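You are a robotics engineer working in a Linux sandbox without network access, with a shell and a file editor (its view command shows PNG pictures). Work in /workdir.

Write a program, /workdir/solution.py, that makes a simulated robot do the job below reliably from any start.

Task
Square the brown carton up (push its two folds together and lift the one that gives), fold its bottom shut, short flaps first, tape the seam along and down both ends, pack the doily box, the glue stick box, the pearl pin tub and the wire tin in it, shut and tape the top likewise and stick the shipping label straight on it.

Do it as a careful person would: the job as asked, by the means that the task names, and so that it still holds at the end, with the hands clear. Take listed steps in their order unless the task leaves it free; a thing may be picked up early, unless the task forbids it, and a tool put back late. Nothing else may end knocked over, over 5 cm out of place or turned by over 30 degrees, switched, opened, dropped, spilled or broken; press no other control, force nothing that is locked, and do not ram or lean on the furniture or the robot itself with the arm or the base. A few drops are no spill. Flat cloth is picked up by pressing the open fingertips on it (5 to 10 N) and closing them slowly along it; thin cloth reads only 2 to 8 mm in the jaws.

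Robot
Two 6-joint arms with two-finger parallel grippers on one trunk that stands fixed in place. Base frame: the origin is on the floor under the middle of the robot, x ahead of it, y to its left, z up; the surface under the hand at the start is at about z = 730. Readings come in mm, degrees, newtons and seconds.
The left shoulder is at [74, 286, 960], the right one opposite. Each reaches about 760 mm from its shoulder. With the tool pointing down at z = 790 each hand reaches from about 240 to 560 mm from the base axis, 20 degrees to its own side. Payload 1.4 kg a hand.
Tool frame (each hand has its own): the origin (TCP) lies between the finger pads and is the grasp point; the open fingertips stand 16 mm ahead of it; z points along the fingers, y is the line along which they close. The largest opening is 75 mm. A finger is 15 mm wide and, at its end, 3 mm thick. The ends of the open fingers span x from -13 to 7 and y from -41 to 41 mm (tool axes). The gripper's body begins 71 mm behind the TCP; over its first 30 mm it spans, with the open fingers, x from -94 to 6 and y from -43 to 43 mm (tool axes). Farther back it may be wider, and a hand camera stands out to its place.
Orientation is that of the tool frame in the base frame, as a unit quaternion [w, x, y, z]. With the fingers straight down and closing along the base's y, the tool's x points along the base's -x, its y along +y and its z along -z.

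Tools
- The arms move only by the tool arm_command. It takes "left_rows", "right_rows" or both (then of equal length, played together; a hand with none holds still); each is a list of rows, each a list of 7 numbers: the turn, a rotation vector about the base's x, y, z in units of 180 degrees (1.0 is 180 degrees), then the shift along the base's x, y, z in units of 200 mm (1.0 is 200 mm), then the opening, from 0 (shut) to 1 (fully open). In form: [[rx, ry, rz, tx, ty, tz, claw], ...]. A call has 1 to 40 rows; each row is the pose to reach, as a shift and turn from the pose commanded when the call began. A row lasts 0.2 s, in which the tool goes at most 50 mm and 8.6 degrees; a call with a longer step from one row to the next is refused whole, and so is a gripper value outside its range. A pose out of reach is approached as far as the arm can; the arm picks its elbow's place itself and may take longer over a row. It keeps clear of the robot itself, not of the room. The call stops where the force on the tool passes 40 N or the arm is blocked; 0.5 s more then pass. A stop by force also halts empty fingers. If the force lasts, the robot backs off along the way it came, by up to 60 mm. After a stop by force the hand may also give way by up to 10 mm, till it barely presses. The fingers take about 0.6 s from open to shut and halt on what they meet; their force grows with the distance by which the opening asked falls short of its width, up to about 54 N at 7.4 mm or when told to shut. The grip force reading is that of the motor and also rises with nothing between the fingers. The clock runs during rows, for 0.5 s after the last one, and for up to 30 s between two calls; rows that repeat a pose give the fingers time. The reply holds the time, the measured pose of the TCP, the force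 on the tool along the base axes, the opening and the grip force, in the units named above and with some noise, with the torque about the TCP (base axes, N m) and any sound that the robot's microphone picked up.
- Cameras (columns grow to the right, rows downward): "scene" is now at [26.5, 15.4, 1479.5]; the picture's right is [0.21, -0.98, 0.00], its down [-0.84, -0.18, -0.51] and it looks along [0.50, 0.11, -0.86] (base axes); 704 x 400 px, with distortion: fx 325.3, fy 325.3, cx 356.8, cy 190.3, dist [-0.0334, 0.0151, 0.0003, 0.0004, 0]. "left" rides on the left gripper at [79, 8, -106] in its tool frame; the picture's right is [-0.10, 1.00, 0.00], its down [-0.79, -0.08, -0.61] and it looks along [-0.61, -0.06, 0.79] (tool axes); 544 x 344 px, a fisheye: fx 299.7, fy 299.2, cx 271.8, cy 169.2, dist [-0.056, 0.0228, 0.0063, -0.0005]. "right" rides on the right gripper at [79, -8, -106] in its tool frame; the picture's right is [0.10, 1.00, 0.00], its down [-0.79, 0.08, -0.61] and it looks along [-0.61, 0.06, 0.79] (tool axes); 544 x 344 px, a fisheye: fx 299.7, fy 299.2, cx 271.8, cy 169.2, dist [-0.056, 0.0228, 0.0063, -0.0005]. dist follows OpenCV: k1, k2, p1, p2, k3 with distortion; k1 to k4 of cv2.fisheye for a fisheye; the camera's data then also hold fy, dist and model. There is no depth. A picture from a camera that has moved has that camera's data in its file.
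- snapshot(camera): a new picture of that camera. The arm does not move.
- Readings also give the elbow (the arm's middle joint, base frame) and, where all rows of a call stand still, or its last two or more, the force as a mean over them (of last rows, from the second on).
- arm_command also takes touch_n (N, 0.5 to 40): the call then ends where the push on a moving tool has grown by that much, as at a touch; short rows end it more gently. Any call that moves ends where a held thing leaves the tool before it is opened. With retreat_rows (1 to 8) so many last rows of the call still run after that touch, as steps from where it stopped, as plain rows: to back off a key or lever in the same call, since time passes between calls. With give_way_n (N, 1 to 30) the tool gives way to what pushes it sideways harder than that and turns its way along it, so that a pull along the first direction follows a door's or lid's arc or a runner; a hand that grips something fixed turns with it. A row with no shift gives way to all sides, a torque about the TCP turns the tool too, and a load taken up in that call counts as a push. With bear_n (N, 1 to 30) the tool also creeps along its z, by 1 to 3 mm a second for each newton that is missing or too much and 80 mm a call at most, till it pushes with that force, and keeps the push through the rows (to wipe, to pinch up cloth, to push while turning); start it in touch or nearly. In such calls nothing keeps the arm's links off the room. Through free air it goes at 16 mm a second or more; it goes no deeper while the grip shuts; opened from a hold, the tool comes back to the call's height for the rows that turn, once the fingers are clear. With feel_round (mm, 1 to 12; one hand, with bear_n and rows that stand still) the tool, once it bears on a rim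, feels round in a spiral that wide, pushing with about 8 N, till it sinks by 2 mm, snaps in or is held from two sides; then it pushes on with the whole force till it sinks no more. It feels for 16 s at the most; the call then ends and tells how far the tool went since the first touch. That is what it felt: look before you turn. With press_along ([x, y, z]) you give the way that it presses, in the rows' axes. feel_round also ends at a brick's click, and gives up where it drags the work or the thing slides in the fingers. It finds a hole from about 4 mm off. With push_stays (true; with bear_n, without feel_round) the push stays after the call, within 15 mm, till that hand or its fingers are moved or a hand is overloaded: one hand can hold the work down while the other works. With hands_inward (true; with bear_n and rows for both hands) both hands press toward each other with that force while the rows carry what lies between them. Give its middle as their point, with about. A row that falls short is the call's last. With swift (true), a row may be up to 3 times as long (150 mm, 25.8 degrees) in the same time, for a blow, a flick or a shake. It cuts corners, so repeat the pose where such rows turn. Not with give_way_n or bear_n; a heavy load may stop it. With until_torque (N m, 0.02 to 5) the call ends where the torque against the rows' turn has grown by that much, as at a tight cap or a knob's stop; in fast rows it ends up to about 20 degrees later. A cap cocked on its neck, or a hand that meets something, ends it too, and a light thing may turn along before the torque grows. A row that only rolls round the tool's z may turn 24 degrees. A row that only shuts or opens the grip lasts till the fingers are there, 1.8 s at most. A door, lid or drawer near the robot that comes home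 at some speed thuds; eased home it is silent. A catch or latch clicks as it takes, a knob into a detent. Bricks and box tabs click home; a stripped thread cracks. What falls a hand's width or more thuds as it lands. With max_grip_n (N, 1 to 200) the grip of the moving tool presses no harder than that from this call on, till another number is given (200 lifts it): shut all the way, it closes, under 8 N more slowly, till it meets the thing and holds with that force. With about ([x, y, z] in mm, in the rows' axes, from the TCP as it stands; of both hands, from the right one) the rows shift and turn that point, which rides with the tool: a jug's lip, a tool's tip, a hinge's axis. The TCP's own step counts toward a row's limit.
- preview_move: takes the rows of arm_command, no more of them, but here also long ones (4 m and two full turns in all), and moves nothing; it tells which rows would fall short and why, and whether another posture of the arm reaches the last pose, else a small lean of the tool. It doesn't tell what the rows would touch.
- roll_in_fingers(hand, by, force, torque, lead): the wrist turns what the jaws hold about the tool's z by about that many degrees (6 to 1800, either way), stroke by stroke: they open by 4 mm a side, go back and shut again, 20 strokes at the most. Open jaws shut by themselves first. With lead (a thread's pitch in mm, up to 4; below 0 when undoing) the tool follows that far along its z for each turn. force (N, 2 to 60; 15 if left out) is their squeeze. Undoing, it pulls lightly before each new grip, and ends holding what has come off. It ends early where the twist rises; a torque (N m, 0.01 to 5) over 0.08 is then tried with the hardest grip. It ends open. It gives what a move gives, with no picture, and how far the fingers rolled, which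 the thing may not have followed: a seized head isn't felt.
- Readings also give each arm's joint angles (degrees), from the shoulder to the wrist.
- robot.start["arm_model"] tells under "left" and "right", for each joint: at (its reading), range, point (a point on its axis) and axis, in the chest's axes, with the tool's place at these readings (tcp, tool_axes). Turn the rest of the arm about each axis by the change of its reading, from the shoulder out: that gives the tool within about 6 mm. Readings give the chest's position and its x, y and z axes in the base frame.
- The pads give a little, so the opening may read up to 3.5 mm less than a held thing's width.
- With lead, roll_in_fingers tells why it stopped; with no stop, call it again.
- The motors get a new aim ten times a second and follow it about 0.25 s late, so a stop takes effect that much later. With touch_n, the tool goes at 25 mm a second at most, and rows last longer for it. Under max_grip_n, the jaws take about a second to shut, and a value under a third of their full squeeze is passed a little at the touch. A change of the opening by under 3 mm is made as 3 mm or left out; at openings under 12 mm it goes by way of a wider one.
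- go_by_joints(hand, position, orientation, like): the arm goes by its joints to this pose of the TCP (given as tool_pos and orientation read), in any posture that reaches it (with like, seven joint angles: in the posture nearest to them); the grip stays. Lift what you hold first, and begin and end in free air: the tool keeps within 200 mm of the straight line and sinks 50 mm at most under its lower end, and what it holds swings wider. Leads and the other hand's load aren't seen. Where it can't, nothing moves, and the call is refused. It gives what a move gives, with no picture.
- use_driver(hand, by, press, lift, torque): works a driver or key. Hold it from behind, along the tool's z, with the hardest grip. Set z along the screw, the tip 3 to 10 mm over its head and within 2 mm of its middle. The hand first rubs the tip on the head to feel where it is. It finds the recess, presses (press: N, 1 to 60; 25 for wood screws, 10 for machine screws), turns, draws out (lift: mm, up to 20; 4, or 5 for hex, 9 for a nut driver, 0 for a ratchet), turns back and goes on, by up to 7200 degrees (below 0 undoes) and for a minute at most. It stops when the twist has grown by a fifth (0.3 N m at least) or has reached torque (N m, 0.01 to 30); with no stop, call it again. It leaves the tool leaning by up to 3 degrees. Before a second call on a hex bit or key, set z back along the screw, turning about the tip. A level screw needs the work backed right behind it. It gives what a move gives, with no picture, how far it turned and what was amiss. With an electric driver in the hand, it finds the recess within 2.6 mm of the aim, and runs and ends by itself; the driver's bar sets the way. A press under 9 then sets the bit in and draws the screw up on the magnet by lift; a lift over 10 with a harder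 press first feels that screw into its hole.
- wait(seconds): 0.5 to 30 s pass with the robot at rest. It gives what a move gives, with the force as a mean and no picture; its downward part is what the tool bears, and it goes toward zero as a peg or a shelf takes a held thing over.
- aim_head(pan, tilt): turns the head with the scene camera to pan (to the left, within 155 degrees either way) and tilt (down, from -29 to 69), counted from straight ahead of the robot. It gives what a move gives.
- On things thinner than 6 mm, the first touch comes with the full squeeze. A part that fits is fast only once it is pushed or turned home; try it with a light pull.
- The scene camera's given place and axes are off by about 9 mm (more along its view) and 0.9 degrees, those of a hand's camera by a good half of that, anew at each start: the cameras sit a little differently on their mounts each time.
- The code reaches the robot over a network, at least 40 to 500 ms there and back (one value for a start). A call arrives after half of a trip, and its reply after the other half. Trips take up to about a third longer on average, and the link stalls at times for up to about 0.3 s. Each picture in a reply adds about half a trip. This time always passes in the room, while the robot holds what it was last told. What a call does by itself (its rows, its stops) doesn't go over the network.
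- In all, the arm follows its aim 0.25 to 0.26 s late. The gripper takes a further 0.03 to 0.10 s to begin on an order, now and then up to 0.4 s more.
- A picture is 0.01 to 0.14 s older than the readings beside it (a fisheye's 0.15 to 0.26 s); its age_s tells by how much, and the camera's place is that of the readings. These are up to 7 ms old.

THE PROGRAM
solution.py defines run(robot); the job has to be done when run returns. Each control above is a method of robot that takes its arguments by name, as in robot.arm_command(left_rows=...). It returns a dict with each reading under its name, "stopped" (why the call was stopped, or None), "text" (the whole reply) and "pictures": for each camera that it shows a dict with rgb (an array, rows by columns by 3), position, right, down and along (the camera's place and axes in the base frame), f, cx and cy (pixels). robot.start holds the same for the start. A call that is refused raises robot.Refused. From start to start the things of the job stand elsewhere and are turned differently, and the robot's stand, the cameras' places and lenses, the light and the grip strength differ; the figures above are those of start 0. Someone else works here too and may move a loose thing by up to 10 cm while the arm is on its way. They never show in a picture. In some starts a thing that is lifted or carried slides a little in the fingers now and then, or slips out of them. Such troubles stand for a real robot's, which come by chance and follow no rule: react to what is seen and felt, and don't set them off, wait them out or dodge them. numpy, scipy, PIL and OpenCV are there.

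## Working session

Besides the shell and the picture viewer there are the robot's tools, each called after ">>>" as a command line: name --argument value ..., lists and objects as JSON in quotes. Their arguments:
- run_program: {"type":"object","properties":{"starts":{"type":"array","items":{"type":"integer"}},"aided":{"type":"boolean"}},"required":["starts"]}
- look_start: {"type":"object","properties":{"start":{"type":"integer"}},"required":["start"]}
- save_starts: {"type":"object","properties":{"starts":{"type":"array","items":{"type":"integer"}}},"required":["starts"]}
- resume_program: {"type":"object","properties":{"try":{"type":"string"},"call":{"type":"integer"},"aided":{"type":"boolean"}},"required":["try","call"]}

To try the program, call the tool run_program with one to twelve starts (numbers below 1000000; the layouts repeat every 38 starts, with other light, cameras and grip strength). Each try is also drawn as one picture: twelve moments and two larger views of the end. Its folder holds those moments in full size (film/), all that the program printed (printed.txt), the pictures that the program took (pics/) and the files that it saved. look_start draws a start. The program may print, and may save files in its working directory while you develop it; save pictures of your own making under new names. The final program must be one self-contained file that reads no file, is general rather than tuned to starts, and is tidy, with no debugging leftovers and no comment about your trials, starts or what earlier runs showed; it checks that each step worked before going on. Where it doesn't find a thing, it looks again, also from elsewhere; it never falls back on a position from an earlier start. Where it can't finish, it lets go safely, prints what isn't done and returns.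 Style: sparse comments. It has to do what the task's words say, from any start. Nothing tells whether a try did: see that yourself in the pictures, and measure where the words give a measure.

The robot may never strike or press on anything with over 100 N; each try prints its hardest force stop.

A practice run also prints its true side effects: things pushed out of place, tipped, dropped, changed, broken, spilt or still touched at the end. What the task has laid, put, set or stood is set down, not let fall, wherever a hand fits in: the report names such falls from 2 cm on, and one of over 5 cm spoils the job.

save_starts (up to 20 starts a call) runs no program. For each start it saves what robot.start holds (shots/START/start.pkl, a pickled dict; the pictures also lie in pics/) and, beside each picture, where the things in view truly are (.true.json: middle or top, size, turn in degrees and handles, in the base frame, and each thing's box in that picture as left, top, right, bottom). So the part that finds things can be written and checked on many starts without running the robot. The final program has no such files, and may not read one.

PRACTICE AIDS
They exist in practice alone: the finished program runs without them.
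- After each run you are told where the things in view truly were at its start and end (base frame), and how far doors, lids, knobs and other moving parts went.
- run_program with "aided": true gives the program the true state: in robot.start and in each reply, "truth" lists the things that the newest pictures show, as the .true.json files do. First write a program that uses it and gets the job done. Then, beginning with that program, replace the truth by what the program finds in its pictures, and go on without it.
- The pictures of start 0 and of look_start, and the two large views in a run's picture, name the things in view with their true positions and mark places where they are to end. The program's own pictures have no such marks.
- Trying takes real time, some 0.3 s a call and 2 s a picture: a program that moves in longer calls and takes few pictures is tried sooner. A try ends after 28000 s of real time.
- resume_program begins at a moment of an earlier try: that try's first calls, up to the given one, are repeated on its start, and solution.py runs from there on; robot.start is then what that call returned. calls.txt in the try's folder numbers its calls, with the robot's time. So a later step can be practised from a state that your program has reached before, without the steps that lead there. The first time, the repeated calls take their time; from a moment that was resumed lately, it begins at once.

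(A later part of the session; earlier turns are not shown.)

```bash
cd /workdir/dev; cat eyes.py
```

```text
from shapes import *

HOME = {'left': (vec(280, 410, 1000), down(0, 15)), 'right': (vec(270, -440, 1000), down(0, 15))}
AHEAD = (0, 60)
ARM_SPREAD = vec(1.2, 0.6, 1, 3, 2, 2, 9, 9, 4, 0.5, 0.5, 1)
LENS_SPREAD = {'scene': vec(9, 9, 12, 0.9, 0.9, 0.9), 'left': vec(5, 5, 6, 0.5, 0.5, 0.5), 'right': vec(5, 5, 6, 0.5, 0.5, 0.5)}
POSTURES = {
    'left': ((350, 140, 890, 20, -25, -40), (260, -90, 870, 10, 10, -45), (250, -90, 950, -5, 5, -20),
             (300, 90, 850, -60, 30, 0), (370, -120, 850, -80, 50, -10), (380, 140, 870, -80, 25, -15),
             (410, 30, 870, -85, -20, 40), (380, 20, 860, -65, 55, 30)),
    'right': ((360, -110, 850, 35, 55, 25), (330, -210, 880, 30, 10, 25), (260, 150, 920, -45, 35, 45),
              (280, 20, 920, -20, -15, 40), (250, -30, 970, -40, -15, 5), (260, -230, 940, -45, 15, 45),
              (400, -50, 860, -30, 50, 0), (300, -250, 940, 40, 0, -45))}
OPEN, SPRUNG, SHUT = (0, 0, 0, 0), (90, 90, 50, 50), (90, 90, 90, 90)


def place(x):
    return vec(x[0], x[1], TABLE), float(x[2])


def apart(a, b, period=360):
    """Between two places: the distance and the turn."""
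    return vec(np.linalg.norm((a[0] - b[0])[:2]), abs(wrap(a[1] - b[1], period)))


class Eyes:
    def __init__(self, rig):
        self.rig = rig
        self.head = None
        self.tints = {}
        self.places = {}
        self.bare = self.extent = np.ones(GRID.shape[:2], bool)
        self.backdrop = False  # where the head's usual picture is brown without the carton

    def view(self, name):
        cam = self.rig.snap(name)
        if name not in self.tints:
            self.tints[name] = table_tint([cam])
        return View(cam, self.tints[name], self.backdrop if name == 'scene' and self.head == AHEAD else False)

    def look(self, way=AHEAD):
        if way != self.head:
            self.head = way
            self.rig.state = self.rig.robot.aim_head(pan=float(way[0]), tilt=float(way[1]))
        return self.view('scene')

    def on_table(self, points):
        return (room_in(~self.extent)[cells(points)] < 25) & (points[..., 0] > 130)

    def blocks(self, *but):
        return np.vstack([prisms(name, *at) for name, at in self.places.items() if name not in but])

    def map_table(self, view):
        """Finds where the table is bare and how far it extends."""
        bare = cv2.morphologyEx((view.plan(view.table) > 0.5).astype(np.uint8), cv2.MORPH_OPEN, np.ones((3, 3)))
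        _, patch = cv2.connectedComponents(bare)
        middle = np.bincount(patch[(np.abs(GRID[..., :2] - (450, -50)) < (170, 350)).all(2) & (bare > 0)])
        self.bare = np.isin(patch, np.flatnonzero(middle > 150))
        hull = cv2.convexHull(cv2.findNonZero(self.bare.astype(np.uint8)))
        self.extent = cv2.fillConvexPoly(np.zeros_like(bare), hull, 1) > 0

    def find_poster(self, view):
        """The largest pale patch on the table; its long near edge is the poster's foot."""
        brown = cv2.dilate((view.share('card') > 0.3).astype(np.uint8), np.ones((3, 3)))
        own = cv2.convexHull(view.cam.project(footprint(prisms(FLAT, *self.places[FLAT]) + (0, 0, 0, 50, 50, 0, 0))).astype(np.int32))
        self.backdrop = cv2.fillConvexPoly(brown, own, 0) > 0
        pale = view.plan((view.light > 0.8 * view.level) & ~view.table & (np.linalg.norm(view.tint, axis=2) < 0.36)) > 0.5
        pale = cv2.morphologyEx((pale & (room_in(self.extent) > 8)).astype(np.uint8), cv2.MORPH_OPEN, np.ones((3, 3)))
        count, patch, stats, _ = cv2.connectedComponentsWithStats(pale)
        if count > 1 and stats[1:, 4].max() * CELL ** 2 > 15000:
            pts = GRID[patch == 1 + stats[1:, 4].argmax()]
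            depth = {yaw: pts @ heading(yaw) - np.percentile(pts @ heading(yaw), 1) for yaw in range(-55, 56)}
            yaw = max(depth, key=lambda yaw: np.sum(np.abs(depth[yaw]) < 8))
            u, v = axes(yaw)
            foot = pts[np.abs(depth[yaw] - 6) < 10]
            self.places[POSTER] = u * (foot @ u).min() + v * ((foot @ v).min() + (foot @ v).max()) / 2 + Z * TABLE, yaw

    def note(self, view, name):
        """Looks for a thing in a picture and keeps its place."""
        worth, x = view.locate(name, self.on_table)
        if worth > (0.5 if name == GUN else 0.62):
            self.places[name] = place(x)
            return True
        return False

    def survey(self, names):
        view = self.look()
        self.map_table(view)
        for name in names:
            if name == POSTER:
                self.find_poster(view)
            elif not self.note(view, name):
                self.find(name)

    def find(self, name):
        """With the head first, then with the hands' cameras from above."""
        for way in (AHEAD, (30, 55), (-30, 55)):
            if self.note(self.look(way), name):
                return self.places[name]
        for h, side in (('left', 1), ('right', -1))[::1 if name in (DOILIES, GLUE, LABEL) else -1]:
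            for x, y, yaw, pitch in ((420, 280, 0, 5), (470, 130, -20, 0), (330, 300, 0, -25)):
                self.rig.follow({h: [(*self.rig.eased(h, vec(x, y * side, 1030), down(yaw * side, pitch)), 75)]}, step=45)
                if found := self.note(self.view(h), name):
                    break
            self.rig.follow({h: [HOME[h]]}, step=45)
            if found:
                return self.places[name]
        raise Stuck(f"the {name} can't be found")

    def confirm(self, h, name, trust=0.6):
        """Checks with a hand's camera that a thing is still at its place, and corrects that a little."""
        view = self.view(h)
        c, yaw = self.places[name]
        x = view.refine(name, [vec(*c[:2], yaw)])
        right, wrong, area = view.cover(placed(name, x)[:2 if name == LABEL else None])
        shift, turned = apart(place(x), (c, yaw))
        if right < 0.12 * area or wrong > 0.3 * right or shift > 16 or turned > 10:
            raise Upset(f'the {name} has moved')
        self.places[name] = place(vec(*c[:2], yaw) * (1 - trust) + x * trust)
        return self.places[name]

    def calibrate(self):
        """Pictures of the flat carton from many postures tell where the hands and cameras truly are."""
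        rig = self.rig
        c, yaw = self.find(FLAT)
        cams = [self.look(way).cam for way in ((-25, 55), (20, 66), AHEAD)]
        shift = np.clip(c + 70 * heading(yaw) - (380, -80, TABLE), (-5, -70, 0), (50, 60, 0))
        for h in HANDS:
            own = []
            for posture in POSTURES[h]:
                with suppress(Short):
                    rig.move(h, *rig.eased(h, posture[:3] + shift, down(*posture[3:]), 4), 75, step=45, spin=8)
                own.append(rig.snap(h))
            rig.follow({h: [HOME[h]]}, step=45, spin=8)
            self.tints[h] = table_tint(own)
            cams += [View(cam, self.tints[h]).cam for cam in own]
        if max(apart(self.find(FLAT), (c, yaw))) > 4:
            raise Upset('the carton has moved')
        self.solve(cams, c, yaw)

    def solve(self, cams, c, yaw):
        rig = self.rig
        names = ('scene', *HANDS)
        spread = np.concatenate([vec(30, 30, 10), *(LENS_SPREAD[n] for n in names), ARM_SPREAD, ARM_SPREAD])

        def split(x):
            return dict(zip(names, x[3:21].reshape(3, 6))), dict(zip(HANDS, x[21:].reshape(2, 12)))

        def model(x):
            lens, arm = split(x)
            return (lying(c + vec(*x[:2], 0), yaw + x[2], 2.1),
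                    [rig.viewpoint(cam, lens[cam.name], arm.get(cam.name)) for cam in cams])

        x, share = fit(cams, model, np.zeros(45), lambda x: x / spread, (80, 55, 35, 20, 12, 6, 3, 3))
        if share < 0.25:
            raise Upset("the pictures of the carton don't agree")
        rig.lens_error, arm = split(x)
        for h in HANDS:
            rig.kin[h].error = arm[h]
            rig.aim[h] = rig.kin[h].true(*rig.order[h])
        return x, share

    def carton(self, shape, guesses, loose=(), view=None):
        """Fits shape(c, yaw, skew, further values) to the head's picture.

        guesses: (c, yaw, skew) to begin from; loose: the further values as they are expected.
        Returns c, yaw, skew, these values and how well the outline agrees (0 to 1).
        """
        view = view or self.look()

        def model(x):
            return [('card', corners(shape(*place(x), x[3], *([x[4:]] if len(loose) else []))))]

        def cost(x):
            return np.sum((x[4:] - loose) ** 2) / 60 + 50 * max(0, 2 - x[3])

        starts = [vec(*c[:2], yaw, skew, *loose) for c, yaw, skew in guesses]
        x = view.match(model, starts, (8, 8, 5, 6) + (0,) * len(loose), cost)
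        if len(loose):
            x = view.match(model, [x], (2, 2, 1, 2) + (8,) * len(loose), cost)
        pts = model(x)[0][1]
        right, wrong, area = view.inside('card', pts)
        middle = pts.mean(0)
        spill = view.inside('card', middle + (pts - middle) * 1.15)[0] - right
        there = right > 0.25 * area and self.on_table(middle)
        return *place(x), x[3], x[4:], 1 - (wrong + spill) / (0.2 * area) if there else 0.0

    def expect(self, shape, c, yaw, skew, slack=12):
        """Checks, with the hands already near, that the carton is still at its place."""
        view = self.look()
        x = view.match(lambda x: [('card', corners(shape(*place(x), skew)))], [vec(*c[:2], yaw)], (6, 6, 3),
                       lambda x: 2 * np.hypot(*(x[:2] - c[:2])) + 2 * abs(x[2] - yaw))
        if (apart(place(x), (c, yaw)) > vec(slack, slack / 1.5)).any():
            raise Upset('the carton has moved')
        return x
```

```bash
cd /workdir/dev; cat job.py tape.py
```

```text
from eyes import *

SIDE = {'left': -1, 'right': 1}
SQUARING = vec(380, -20, TABLE), -88.0
# Where the carton stands for its bottom, halfway through its turn, for packing and for its top.
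BENCH, HALFWAY, PACKING, FINISH = (vec(x, y, TABLE) for x, y in ((405, -56), (436, -30), (355, 0), (436, -52)))
YAW = -45.0


def fold_poses(c, yaw, gap):
    """Fingertips at the flat carton's two folds."""
    u = heading(yaw)
    return {'left': (c - u * (LENGTH / 2 + 11 + gap), down(yaw + 90, 0, -35)),
            'right': (c + u * (LENGTH / 2 + WIDTH + 11 + gap), down(yaw + 90, 0, 30))}


def clamp_poses(middle, yaw, swing, gap):
    """Fingertips on the end walls: the hands' poses and the tips' places."""
    u = heading(yaw)
    T = turn(u, swing)
    R = {'left': T @ turn(u, -50) @ down(yaw + 90, 0, -30), 'right': T @ down(yaw, -8)}
    tip = {h: middle + u * SIDE[h] * (LENGTH / 2 + BOARD + gap) for h in HANDS}
    return {h: (tip[h] - R[h] @ corner, R[h], tip[h]) for h, corner in (('left', vec(0, -3, 16)), ('right', vec(7, 0, 16)))}


def under(poses, height):
    """Prisms under those parts of the hands that come lower than this."""
    balls = hand_balls(10)
    return np.array([(x, y, 0, 2 * r, 2 * r, r, 99) for p, R, *_ in poses
                     for (x, y, z), r in zip(p + balls[:, :3] @ R.T, balls[:, 3]) if z - r < TABLE + height + 8]).reshape(-1, 7)


def squaring_zone(c, yaw, height):
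    return np.vstack([prisms(FLAT, c, yaw), under([(p + Z * 16, R) for p, R in fold_poses(c, yaw, 24).values()], height)])


def turning_zone():
    v = heading(YAW + 90)
    return np.vstack([prisms(CARTON, c, YAW) for c in (BENCH, HALFWAY + v * 5, HALFWAY - v * 40, PACKING, FINISH)])


class Hands:
    def __init__(self, rig, eyes):
        self.rig, self.eyes = rig, eyes

    def press(self, h, p, R, force, at=None):
        return self.rig.kin[h].pressing(p, R, force, at)

    def touch_down(self, h, depth=45):
        """Lowers a hand until it touches; returns the TCP's place there."""
        self.rig.shift(h, -Z * depth, step=4, touch_n=6)
        return self.rig.pose(h)[0]

    def bear(self, h, force):
        """Raises or lowers a hand that rests on something till it presses about so hard; returns by how much."""
        total = 0.0
        for _ in range(6):
            self.rig.wait(0.5)
            step = float(np.clip((self.rig.force(h)[2] - force) / 3.5, -3, 4))
            if abs(step) < 0.8:
                break
            self.rig.shift(h, Z * step)
            total += step
        return total

    def home(self, *hands):
        rig = self.rig
        paths = {}
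        for h in hands or HANDS:
            p, R = rig.aim[h]
            if np.linalg.norm(p - HOME[h][0]) > 5:
                paths[h] = [rig.eased(h, p + Z * max(0, 1000 - p[2]), R), HOME[h]]
        if paths:
            rig.follow(paths, step=45, spin=8)

    def arrive(self, goals, above=55):
        self.rig.follow({h: [(*self.rig.eased(h, p + Z * above, R), jaws), (p + Z * 25, R), (p, R)]
                         for h, (p, R, jaws) in goals.items()})


class Folder(Hands):
    def slide_flat(self, c, yaw, goal, goal_yaw):
        rig = self.rig
        R = {h: down((yaw + goal_yaw) / 4 + 45, 0, SIDE[h] * 20) for h in HANDS}
        along = {'left': -45, 'right': 185}
        u, v = axes(yaw)
        across = {h: float(np.clip((300 - (c + u * along[h])[0]) / v[0], 10, 90)) for h in HANDS}

        def spot(h, t):
            u, v = axes(yaw + (goal_yaw - yaw) * t)
            return c + (goal - c) * t + u * along[h] + v * across[h]

        rig.follow({h: [(*rig.eased(h, spot(h, 0) + Z * 150, R[h]), 0), (spot(h, 0) + Z * 48, R[h])] for h in HANDS}, step=40)
        self.eyes.expect(lying, c, yaw, 2, 20)
        z = {h: self.touch_down(h)[2] - TABLE for h in HANDS}
        paths = {h: [] for h in HANDS}
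        for t in [0, 0, *np.linspace(0, 1, 14), 1]:
            for h in HANDS:
                way = spot(h, 1) - spot(h, 0)
                drag = 2.5 * min(1, t * 4) * way / max(15, np.linalg.norm(way))
                paths[h].append(self.press(h, spot(h, t) + Z * z[h], R[h], drag - Z * 5))
        rig.follow(paths)
        rig.follow({h: [(rig.pose(h)[0] + Z * dz, R[h]) for dz in (0, 30)] for h in HANDS})

    def square_up(self, c, yaw):
        """Pushes the folds together, and the one that rises over till the carton stays square."""
        rig = self.rig
        u = heading(yaw)
        R = {h: pose[1] for h, pose in fold_poses(c, yaw, 0).items()}
        jaws = {'left': 0, 'right': 10}

        def beside(h, gap, up):
            return fold_poses(c, yaw, gap)[h][0] + Z * up

        rig.follow({h: [(*rig.eased(h, beside(h, 24, 110), R[h]), jaws[h]), (beside(h, 24, 38), R[h])] for h in HANDS}, step=40)
        self.eyes.expect(lying, c, yaw, 2)
        z = {h: self.touch_down(h)[2] - TABLE for h in HANDS}
        rig.follow({h: [self.press(h, beside(h, gap, z[h]), R[h], -u * SIDE[h] * push - Z * 2.5)
                        for gap, push in ((24, 0), (16, 2), (0, 4), (0, 7), (0, 9))] for h in HANDS}, step=6)
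        a, b = (rig.pose(h)[0] for h in HANDS)
        hinge = b - WIDTH * tilted(u, Z, 2)

        def arc(plan):
            push = [f * tilted(u, Z, 0.6 * (t - 2)) for t, f in plan]
            rig.follow({'left': [self.press('left', a, R['left'], u * np.dot(f, u) - Z * 2.5) for f in push],
                        'right': [self.press('right', hinge + WIDTH * tilted(u, Z, t), R['right'], -f)
                                  for (t, _), f in zip(plan, push)]})

        arc([(2, 13), (3, 16), (5, 17), (8, 17), (12, 17), (16, 16), (20, 15), (25, 14), (30, 12), (35, 11), (40, 10)])
        if np.dot(rig.pose('right')[0] - rig.pose('left')[0] - (b - a), u) > -15:
            raise Upset("the carton's fold didn't rise")
        arc([(t, np.interp(t, (40, 60, 90), (10, 7, 5))) for t in range(45, 91, 5)])
        hinge += u * np.dot(rig.pose('left')[0] - a, u)
        a = rig.pose('left')[0]
        rig.follow({'left': [(a - u * back + Z * up, R['left']) for back, up in ((12, 8), (35, 80), (170, 200))]})
        rig.follow({'right': [self.press('right', hinge + WIDTH * tilted(u, Z, t), R['right'], -Z * 3) for t in range(94, 135, 4)]})
        rig.wait(1)
        rig.follow({'right': [(hinge + WIDTH * tilted(u, Z, t) + 4 * tilted(u, Z, t - 90), R['right']) for t in range(130, 79, -5)]})
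        rig.shift('right', Z * 60 + u * 30)

    def stand_up(self, c, yaw, level, goal, check):
        """Lifts the lying carton by its near upper flap and stands it on its far end, with the upper hinges at this level."""
        rig = self.rig
        start = c + heading(yaw + 90) * (level - HEIGHT / 2)
        end = goal - heading(YAW + 90) * (WIDTH / 2 + BOARD)

        def hold(tilt, slack=0, lift=0, back=0):
            u, v = axes(np.interp(tilt, (30, 85), (yaw, YAW)))
            edge = start + (end - start) * np.interp(tilt, (28, 65), (0, 1)) + Z * lift
            T = turn(u, -tilt)
            p = edge + T @ (-v * (level + 41) + Z * (WIDTH + 1.5 * BOARD) - u * 15)
            z = -T @ tilted(-v, Z, slack)
            R = frame(tilted(z, u, 24 if level == TALL else 44), np.cross(u, z))
            return p - R[:, 2] * back, R

        p, R = hold(0, 30, 0, 75)
        rig.follow({'left': [(p + Z * 60, R, 75), (p, R)]})
        check()
        rig.move('left', *hold(0, 30))
        rig.follow({'left': [(*hold(30 * k, 30 - 30 * k), 75 - 75 * k) for k in np.linspace(0, 1, 9)]}, max_grip_n=30)
        rig.grip('left', 0, 30)
        rig.follow({'left': [hold(t, 0, np.interp(t, (30, 35, 60, 90), (15, 25, 40, 50))) for t in range(30, 91, 5)]},
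                   step=20, spin=5, carrying=True)
        self.touch_down('left', 70)
        rig.grip('left', 50)
        rig.shift('left', Z * 55 - heading(YAW) * 30)

    def fold(self, h, hinge, inward, posture, last, holder, long=False, twist=0.0):
        """Pushes a flap round its hinge with a fingertip; posture(tip, deg) gives the hand's pose for that."""
        rig = self.rig
        lag = 0.0
        held, was = rig.aim[holder], rig.pose(holder)[0]
        for stage in ((-15, -5, 3, 10, 16, 22, 28), (35, 45), (*range(55, last, 12), last)):
            paths = {h: [], holder: []}
            for deg in stage:
                if long:
                    tip = inward * 49 * math.sin(math.radians(deg)) + Z * np.interp(deg, (25, 45, 60, 90), (48, 37, 27, 1))
                else:
                    tip = np.interp(deg, (0, 65, 120), (52, 51, 48)) * tilted(Z, inward, deg)
                strength = np.interp(deg, (-5, 25, 60), (0, 9, 8) if long else (0, 6, 5))
                force = strength * tilted(inward, -Z, min(deg + (0 if long else 15), 90))
                p, R, jaws = posture(hinge + tip - 2 * tilted(inward, -Z, deg), deg)
                paths[h].append((*self.press(h, p + inward * lag * np.interp(deg, (45, 90), (1, 0.3)), R, force), jaws))
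                turned = turn(Z, np.interp(deg, (3, 22), (0, twist))) @ held[1]
                paths[holder].append(self.press(holder, held[0], turned, -force * [1, 1, 0], p))
            rig.follow(paths, step=12)
            lag += np.dot(p - rig.pose(h)[0] + rig.pose(holder)[0] - was, inward)
            trace('fold', h, long, deg, round(lag), rig.pose(holder)[0] - was, rig.force(h))

    def shut(self, c, yaw, skew, level):
        """Folds the four upper flaps, whose long hinges are at this level, short flaps first."""
        rig = self.rig
        u, v = axes(yaw)
        short = {h: c + Z * (level - BOARD) + u * SIDE[h] * (LENGTH + BOARD) / 2 for h in HANDS}
        R = down(yaw + 90, 25, 6)

        def astride_end(inward, up, jaws):
            return short['right'] - u * inward + Z * up - R[:, 2] * 16 - R[:, 1] * jaws / 2, R, jaws

        # The right short flap is creased against its wall, so that it stays down by itself.
        first = {'right': astride_end(-28, 46, 70), 'left': (short['left'] + 45 * tilted(Z, -u, 6), down(yaw + skew, 20, -6), 70)}
        rig.follow({h: [(*rig.eased(h, p + Z * 70, turned), jaws)] for h, (p, turned, jaws) in first.items()}, step=40)
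        self.eyes.expect(lambda *at: upright(*at, level, OPEN), c, yaw, skew)
        self.arrive(first)
        rig.grip('left', 0)
        self.fold('right', short['right'], -u, lambda tip, deg: (tip - R[:, 2] * 16 + u * 38, R, 70), 110, 'left', twist=90 - skew)
        rig.follow({'right': [astride_end(36, -32, 50), astride_end(26, -38, 34), astride_end(16, -38, 18)]}, step=6, max_grip_n=200)
        rig.wait(1.5)
        rig.follow({'right': [astride_end(*k) for k in ((26, -38, 36), (38, -28, 56), (44, -8, 70), (44, 25, 70), (30, 95, 70))]}, step=14)
        self.arrive({'right': (c + Z * (level + 45) - v * (WIDTH + BOARD) / 2 + u * 62, down(yaw, 15), 70)})
        rig.grip('right', 0)
        rig.grip('left', 40)
        rig.rise('left', 55)

        # The left hand straddles the far long flap: one finger folds the short flap, the other will back the carton.
        def astride_side(tip, deg):
            R = down(yaw, np.interp(deg, (30, 80), (35, 12)))
            return tip - R[:, 2] * 16 - R[:, 0] * np.interp(deg, (30, 80), (-8, 4)) + v * 50, R, 62

        self.arrive({'left': astride_side(short['left'] - u * 25 + Z * 48, 0)})
        self.fold('left', short['left'], u, astride_side, 92, 'right')
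        rig.grip('right', 40)
        rig.rise('right', 60)

        along = float(np.clip(np.dot(rig.pose('left')[0] - c, u), -65, -30))
        near, far = (c + Z * level + v * side * (WIDTH + BOARD) / 2 + u * along for side in (-1, 1))

        def corner(tip, deg):
            R = down(yaw, 0, 45)
            return tip - R[:, 2] * 16 - R[:, 1] * 36, R, 72

        rig.move('right', *corner(near - v * 45 + u * 80 + Z * 115, 0))
        self.arrive({'right': corner(near - v * 32 + Z * 48, 0)}, 30)
        self.fold('right', near, v, corner, 90, 'left', long=True)
        rig.move('right', *self.press('right', *rig.pose('right'), -Z * 12 + v))
        far = far + v * np.clip(np.dot(rig.pose('left')[0] - far, v) + 29, 0, 25)
        trace('far', np.dot(far - c, v) - (WIDTH + BOARD) / 2)

        def closed(tip, deg):
            R = down(yaw, 40)
            return tip - R[:, 2] * 16 - R[:, 0] * 4 - v * 2, R, 0

        p, held = rig.pose('left')
        rig.follow({'left': [(p, held), (p + Z * 25, down(yaw, 20)), (p + Z * 55, down(yaw, 35)),
                             (far + Z * 105 + v * 10, down(yaw, 45), 62),
                             closed(far + v * 38 + Z * 90, 0), closed(far + v * 34 + Z * 48, 0)]}, step=20)
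        self.fold('left', far, -v, closed, 90, 'right', long=True)
        rig.wait(2)
        rig.follow({'left': [closed(far - v * back + Z * up, 0) for back, up in ((40, 25), (20, 55), (-10, 120))],
                    'right': [corner(near + v * back + Z * up, 0) for back, up in ((40, 25), (20, 55), (-10, 120))]}, step=14)

    def carry(self, way, check):
        """Clamps the end walls between both hands and leads them along a way of (middle, yaw, swing)."""
        rig = self.rig

        def clamp(at, gap=0.0, push=0.0, up=0.0):
            poses = clamp_poses(at[0] + Z * up, *at[1:], gap)
            return {h: (*self.press(h, p, R, -heading(at[1]) * SIDE[h] * push, tip), 0) for h, (p, R, tip) in poses.items()}

        def go(*poses, **options):
            rig.follow({h: [p[h] for p in poses] for h in HANDS}, **options)

        def clear(at, up):
            return {h: (*rig.eased(h, *pose[:2]), pose[2]) for h, pose in clamp(at, 26, 0, up).items()}

        first, last = way[0], way[-1]
        go(clear(first, 170), step=40)
        check()
        go(clear(first, 70), clamp(first, 18), step=35)
        go(clamp(first, 0, 2.5), clamp(first, 0, 9), step=6)
        go(*(clamp(at, 0, 9) for at in way), step=12, spin=5)
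        go(clamp(last, 0, 4), clamp(last), clamp(last, 20), step=8)
        go(clear(last, 70), clear(last, 170), step=35)

    def slide(self, c, yaw, goal, height, check):
        """Pushes the carton over the table, clamped at this height."""
        def swing(at):
            return np.interp(at[0], (300, 400), (12, 35))

        way = [(c + (goal - c) * t + Z * height, yaw + (YAW - yaw) * t) for t in np.linspace(0, 1, 9)]
        self.carry([(at, way_yaw, swing(at)) for at, way_yaw in way], check)

    def tip(self, c, yaw, check):
        """A quarter turn away from the robot: most of it in the air, the rest over the carton's lower edge."""
        # The axis lies nearer than the centre of mass, so that the weight helps.
        nearer, before = 42, 105
        after, v = WIDTH / 2 + BOARD + nearer, heading(YAW + 90)
        reach, goal = math.hypot(before, after), HALFWAY - v * 20
        start, end = c - heading(yaw + 90) * nearer, goal - v * after * 0.4
        way = [(start + (end - start) * t + Z * np.interp(t, (0, 0.1, 0.5), (before, before + 25, reach + 8)),
                yaw + (YAW - yaw) * t, 70 - 64 * t) for t in np.linspace(0, 1, 11)]
        way += [(goal - v * after * back + Z * up, YAW, 6)
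                for back, up in ((0.33, 0.94 * reach), (0.16, 0.85 * reach), (0, after + 4), (0, after - 5))]
        self.carry(way, check)
from job import *

# In the gun's frame, whose origin is its middle at the handle's height.
ROLLER, ROLL, GUN_CENTRE = vec(140.5, -49.5, 0), vec(36.5, 10, 0), vec(20, -5, 0)
FRONT_GRIP, BACK_GRIP = (vec(-60, -17, 1), down(0, 25)), (vec(-50, -17, 2), down(180, -20))
HANDLE, GUN_WEIGHT = 29.0, 4.3


def gun_grip(gun, grip):
    """The right hand's pose on the gun, which lies at this place."""
    T = turn(Z, gun[1])
    return gun[0] + Z * HANDLE + T @ grip[0], T @ grip[1]


def seam_share(view, c, yaw, level):
    """How much of the seam shows tape."""
    right, _, area = view.inside('tape', c + block(0, 0, 190, 20, level + 2, level + 2) @ turn(Z, yaw).T)
    return right / area


def leg_share(view, c, yaw, level, side):
    """How much of the lane down an end wall has a stronger colour than the card beside it."""
    def warmth(*across):
        pts = [[(side * (LENGTH / 2 + BOARD), y, level - depth) for y in across] for depth in range(8, 34, 3)]
        px = view.cam.project(c + np.array(pts) @ turn(Z, yaw).T)
        return np.median(map_coordinates(view.cam.warmth, px.T[::-1], order=1), 0)

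    return np.mean(warmth(*range(-12, 13, 3)) > 1.12 * np.median(warmth(*range(-60, -39, 3))))


class Taper(Hands):
    hold = None  # the tool's pose in the gun's frame while the gun is in the hand

    def parking(self):
        """A place near the gun's own where the wrist can take it from either end."""
        eyes, kin = self.eyes, self.rig.kin['right']
        c, yaw = eyes.places[GUN]
        avoid = np.vstack([turning_zone(), eyes.blocks(GUN, CARTON, FLAT, *SIZE)])
        items = [footprint(prisms(name, *eyes.places[name])) for name in SIZE]
        inside = room_in(eyes.extent)
        spots = []
        for way in (64, 72, 56):
            for x in range(-80, 161, 20):
                for y in range(-120, 61, 20):
                    roll = c + turn(Z, yaw) @ ROLL + vec(x, y, 0)
                    park = roll - turn(Z, way) @ ROLL, way
                    body = prisms(GUN, *park)
                    if inside[cells(roll)] > 48 and gaps(footprint(body), avoid).min() > 14:
                        spots.append((math.hypot(x, y) + abs(way - 64) * 2 + 70 * sum(gaps(p, body).min() < 18 for p in items), park))
        for _, park in sorted(spots, key=lambda s: s[0]):
            poses = [(p + Z * up, R) for p, R in (gun_grip(park, FRONT_GRIP), gun_grip(park, BACK_GRIP)) for up in (0, 80, 150)]
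            if min(kin.margin(*pose) for pose in poses) > 7:
                return park
        raise Stuck('there is no room to turn the tape gun round')

    def take_gun(self, grip):
        rig, eyes = self.rig, self.eyes
        p, R = gun_grip(eyes.places[GUN], grip)
        rig.follow({'right': [(*rig.eased('right', p + Z * 150, R, 6), 70), (p + Z * 55, R)]}, step=45, spin=8)
        c, yaw = gun = eyes.confirm('right', GUN)
        p, R = gun_grip(gun, grip)
        rig.move('right', p + rig.lag('right') * [1, 1, 0], R, 55, step=5, touch_n=15)
        if rig.pose('right')[0][2] > p[2] + 8:
            raise Upset("the hand met something over the gun's handle")
        p, R = rig.pose('right')
        rig.grip('right', 0)
        if not 12 < rig.opening('right') < 30:
            raise Upset("the gun's handle isn't in the fingers")
        p, R = rig.pose('right')
        T = turn(Z, bearing(R[:, 1]) - bearing(grip[1][:, 1]))
        at = T.T @ (p - c - Z * HANDLE)
        self.hold = vec(at[0], grip[0][1], at[2]), T.T @ R
        rig.kin['right'].load = GUN_WEIGHT, self.hold[1].T @ (GUN_CENTRE - self.hold[0])
        rig.move('right', p + Z * 70, R, step=15, carrying=True)

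    def lay_gun(self, gun):
        rig = self.rig
        p, R = gun_grip(gun, self.hold)
        rig.move('right', p + Z * 70, R, carrying=True)
        rig.move('right', p + Z * 22, step=15, carrying=True)
        p = p + rig.lag('right') * [1, 1, 0]
        rig.move('right', p, step=5, touch_n=15)
        self.let_go()
        self.eyes.places[GUN] = gun

    def let_go(self):
        rig = self.rig
        self.hold = None
        rig.kin['right'].load = 0.0, 0 * Z
        rig.move('right', *rig.pose('right'))
        rig.grip('right', 55)
        rig.rise('right', 90, step=20)

    def tape(self, c, yaw, level, flaps):
        """Runs the gun up the right wall, along the seam and down the left wall, while the left hand holds the carton."""
        rig = self.rig
        u, v = axes(yaw)
        top = c + Z * (level + BOARD / 2)
        end = LENGTH / 2 + BOARD + 13
        low = -55 if level == TALL else -43

        def gun(along, up, tilt, force=0 * Z):
            x = -tilted(Z, -u, tilt)
            G = np.column_stack([x, cross(-v, x), -v])
            at = top + u * along + Z * up
            return self.press('right', at + G @ (self.hold[0] - ROLLER), G @ self.hold[1], force, at)

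        def across(up, force=0 * Z):
            R, tip = down(yaw, 42), top - u * 65 + Z * up
            return *self.press('left', tip - R[:, 2] * 16 - R[:, 0] * 7, R, force, tip), 56

        def beside(up, force=0 * Z):
            R, tip = down(yaw, 32, -40), top - u * 55 + v * 58 + Z * up
            return *self.press('left', tip - R[:, 2] * 16, R, force, tip), 0

        def draw(holder, *way):
            rig.follow({'right': [gun(*w) for w in way],
                        'left': [holder(rest, -Z * 14 - 0.8 * u * np.dot(w[3], u)) for w in way]}, step=7, carrying=True)

        rig.shift('right', Z * 70, carrying=True)
        rig.follow({'left': [across(130)]}, step=40)
        self.eyes.expect(lambda *at: upright(*at, level, flaps), c, yaw, 90)
        rig.follow({'left': [across(60)]}, step=40)
        rig.follow({'left': [across(up, -Z * f) for up, f in ((35, 2), (15, 10), (9, 14))]}, step=8)
        rest = 9 + self.bear('left', 20)
        rig.follow({'right': [gun(end + 70, 60, -5), gun(end + 35, low, -10)]}, carrying=True)
        draw(across, (end + 12, low, -10, 0 * Z), (end, low, -10, -u * 6))
        draw(across, (end, -15, -10, -u * 6), (end, -5, -8, -u * 2), (end - 2, 8, -3, 0 * Z), (end - 10, 18, 3, 0 * Z), (end - 24, 18, 8, 0 * Z))
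        draw(across, (end - 26, 13, 10, -Z * 6), (15, 13, 10, -Z * 6))
        p, R = across(50)[:2]
        rig.follow({'left': [across(0), across(25), (p - u * 30 + v * 30, R), beside(45)]}, step=14)
        rig.follow({'left': [beside(12), beside(7, -Z * 14)]}, step=8)
        rest = 7 + self.bear('left', 16)
        draw(beside, (-50, 13, 22, -Z * 6), (-85, 13, 32, -Z * 6))
        draw(beside, (-96, 13, 38, -Z * 2), (-end, 12, 45, 0 * Z), (-end - 8, -2, 51, 0 * Z), (-end - 6, -14, 54, 0 * Z))
        draw(beside, (-end, -14, 54, u * 5))
        draw(beside, (-end, low, 54, u * 5))
        # Tilting the gun back brings its blade onto the tape.
        for tilt in (48, 42, 36, 30):
            draw(beside, (-end, low, tilt, u * 4))
        draw(beside, (-end - 25, low, 30, 0 * Z))
        rig.follow({'left': [beside(0), beside(40), rig.eased('left', beside(70)[0] + v * 70 - u * 20, beside(70)[1]), HOME['left']]})
        rig.follow({'right': [gun(-end - 25, 40, 20), gun(0, 70, 10), gun(200, 70, 0)]}, carrying=True)

    def taped(self, c, yaw, level):
        """The shares of the seam and of the lanes down the left and the right wall that show tape."""
        shares = [seam_share(self.eyes.look(), c, yaw, level)]
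        for h, along, across, way in (('left', -188, 0, 0), ('right', 170, -40, 140)):
            p = c + turn(Z, yaw) @ vec(along, across, level + 35)
            self.rig.follow({h: [(*self.rig.eased(h, p + Z * up, down(yaw + way, 15)), 75) for up in (60, 0)]}, step=45, spin=8)
            shares.append(leg_share(self.eyes.view(h), c, yaw, level, SIDE[h]))
            self.home(h)
        return shares
```

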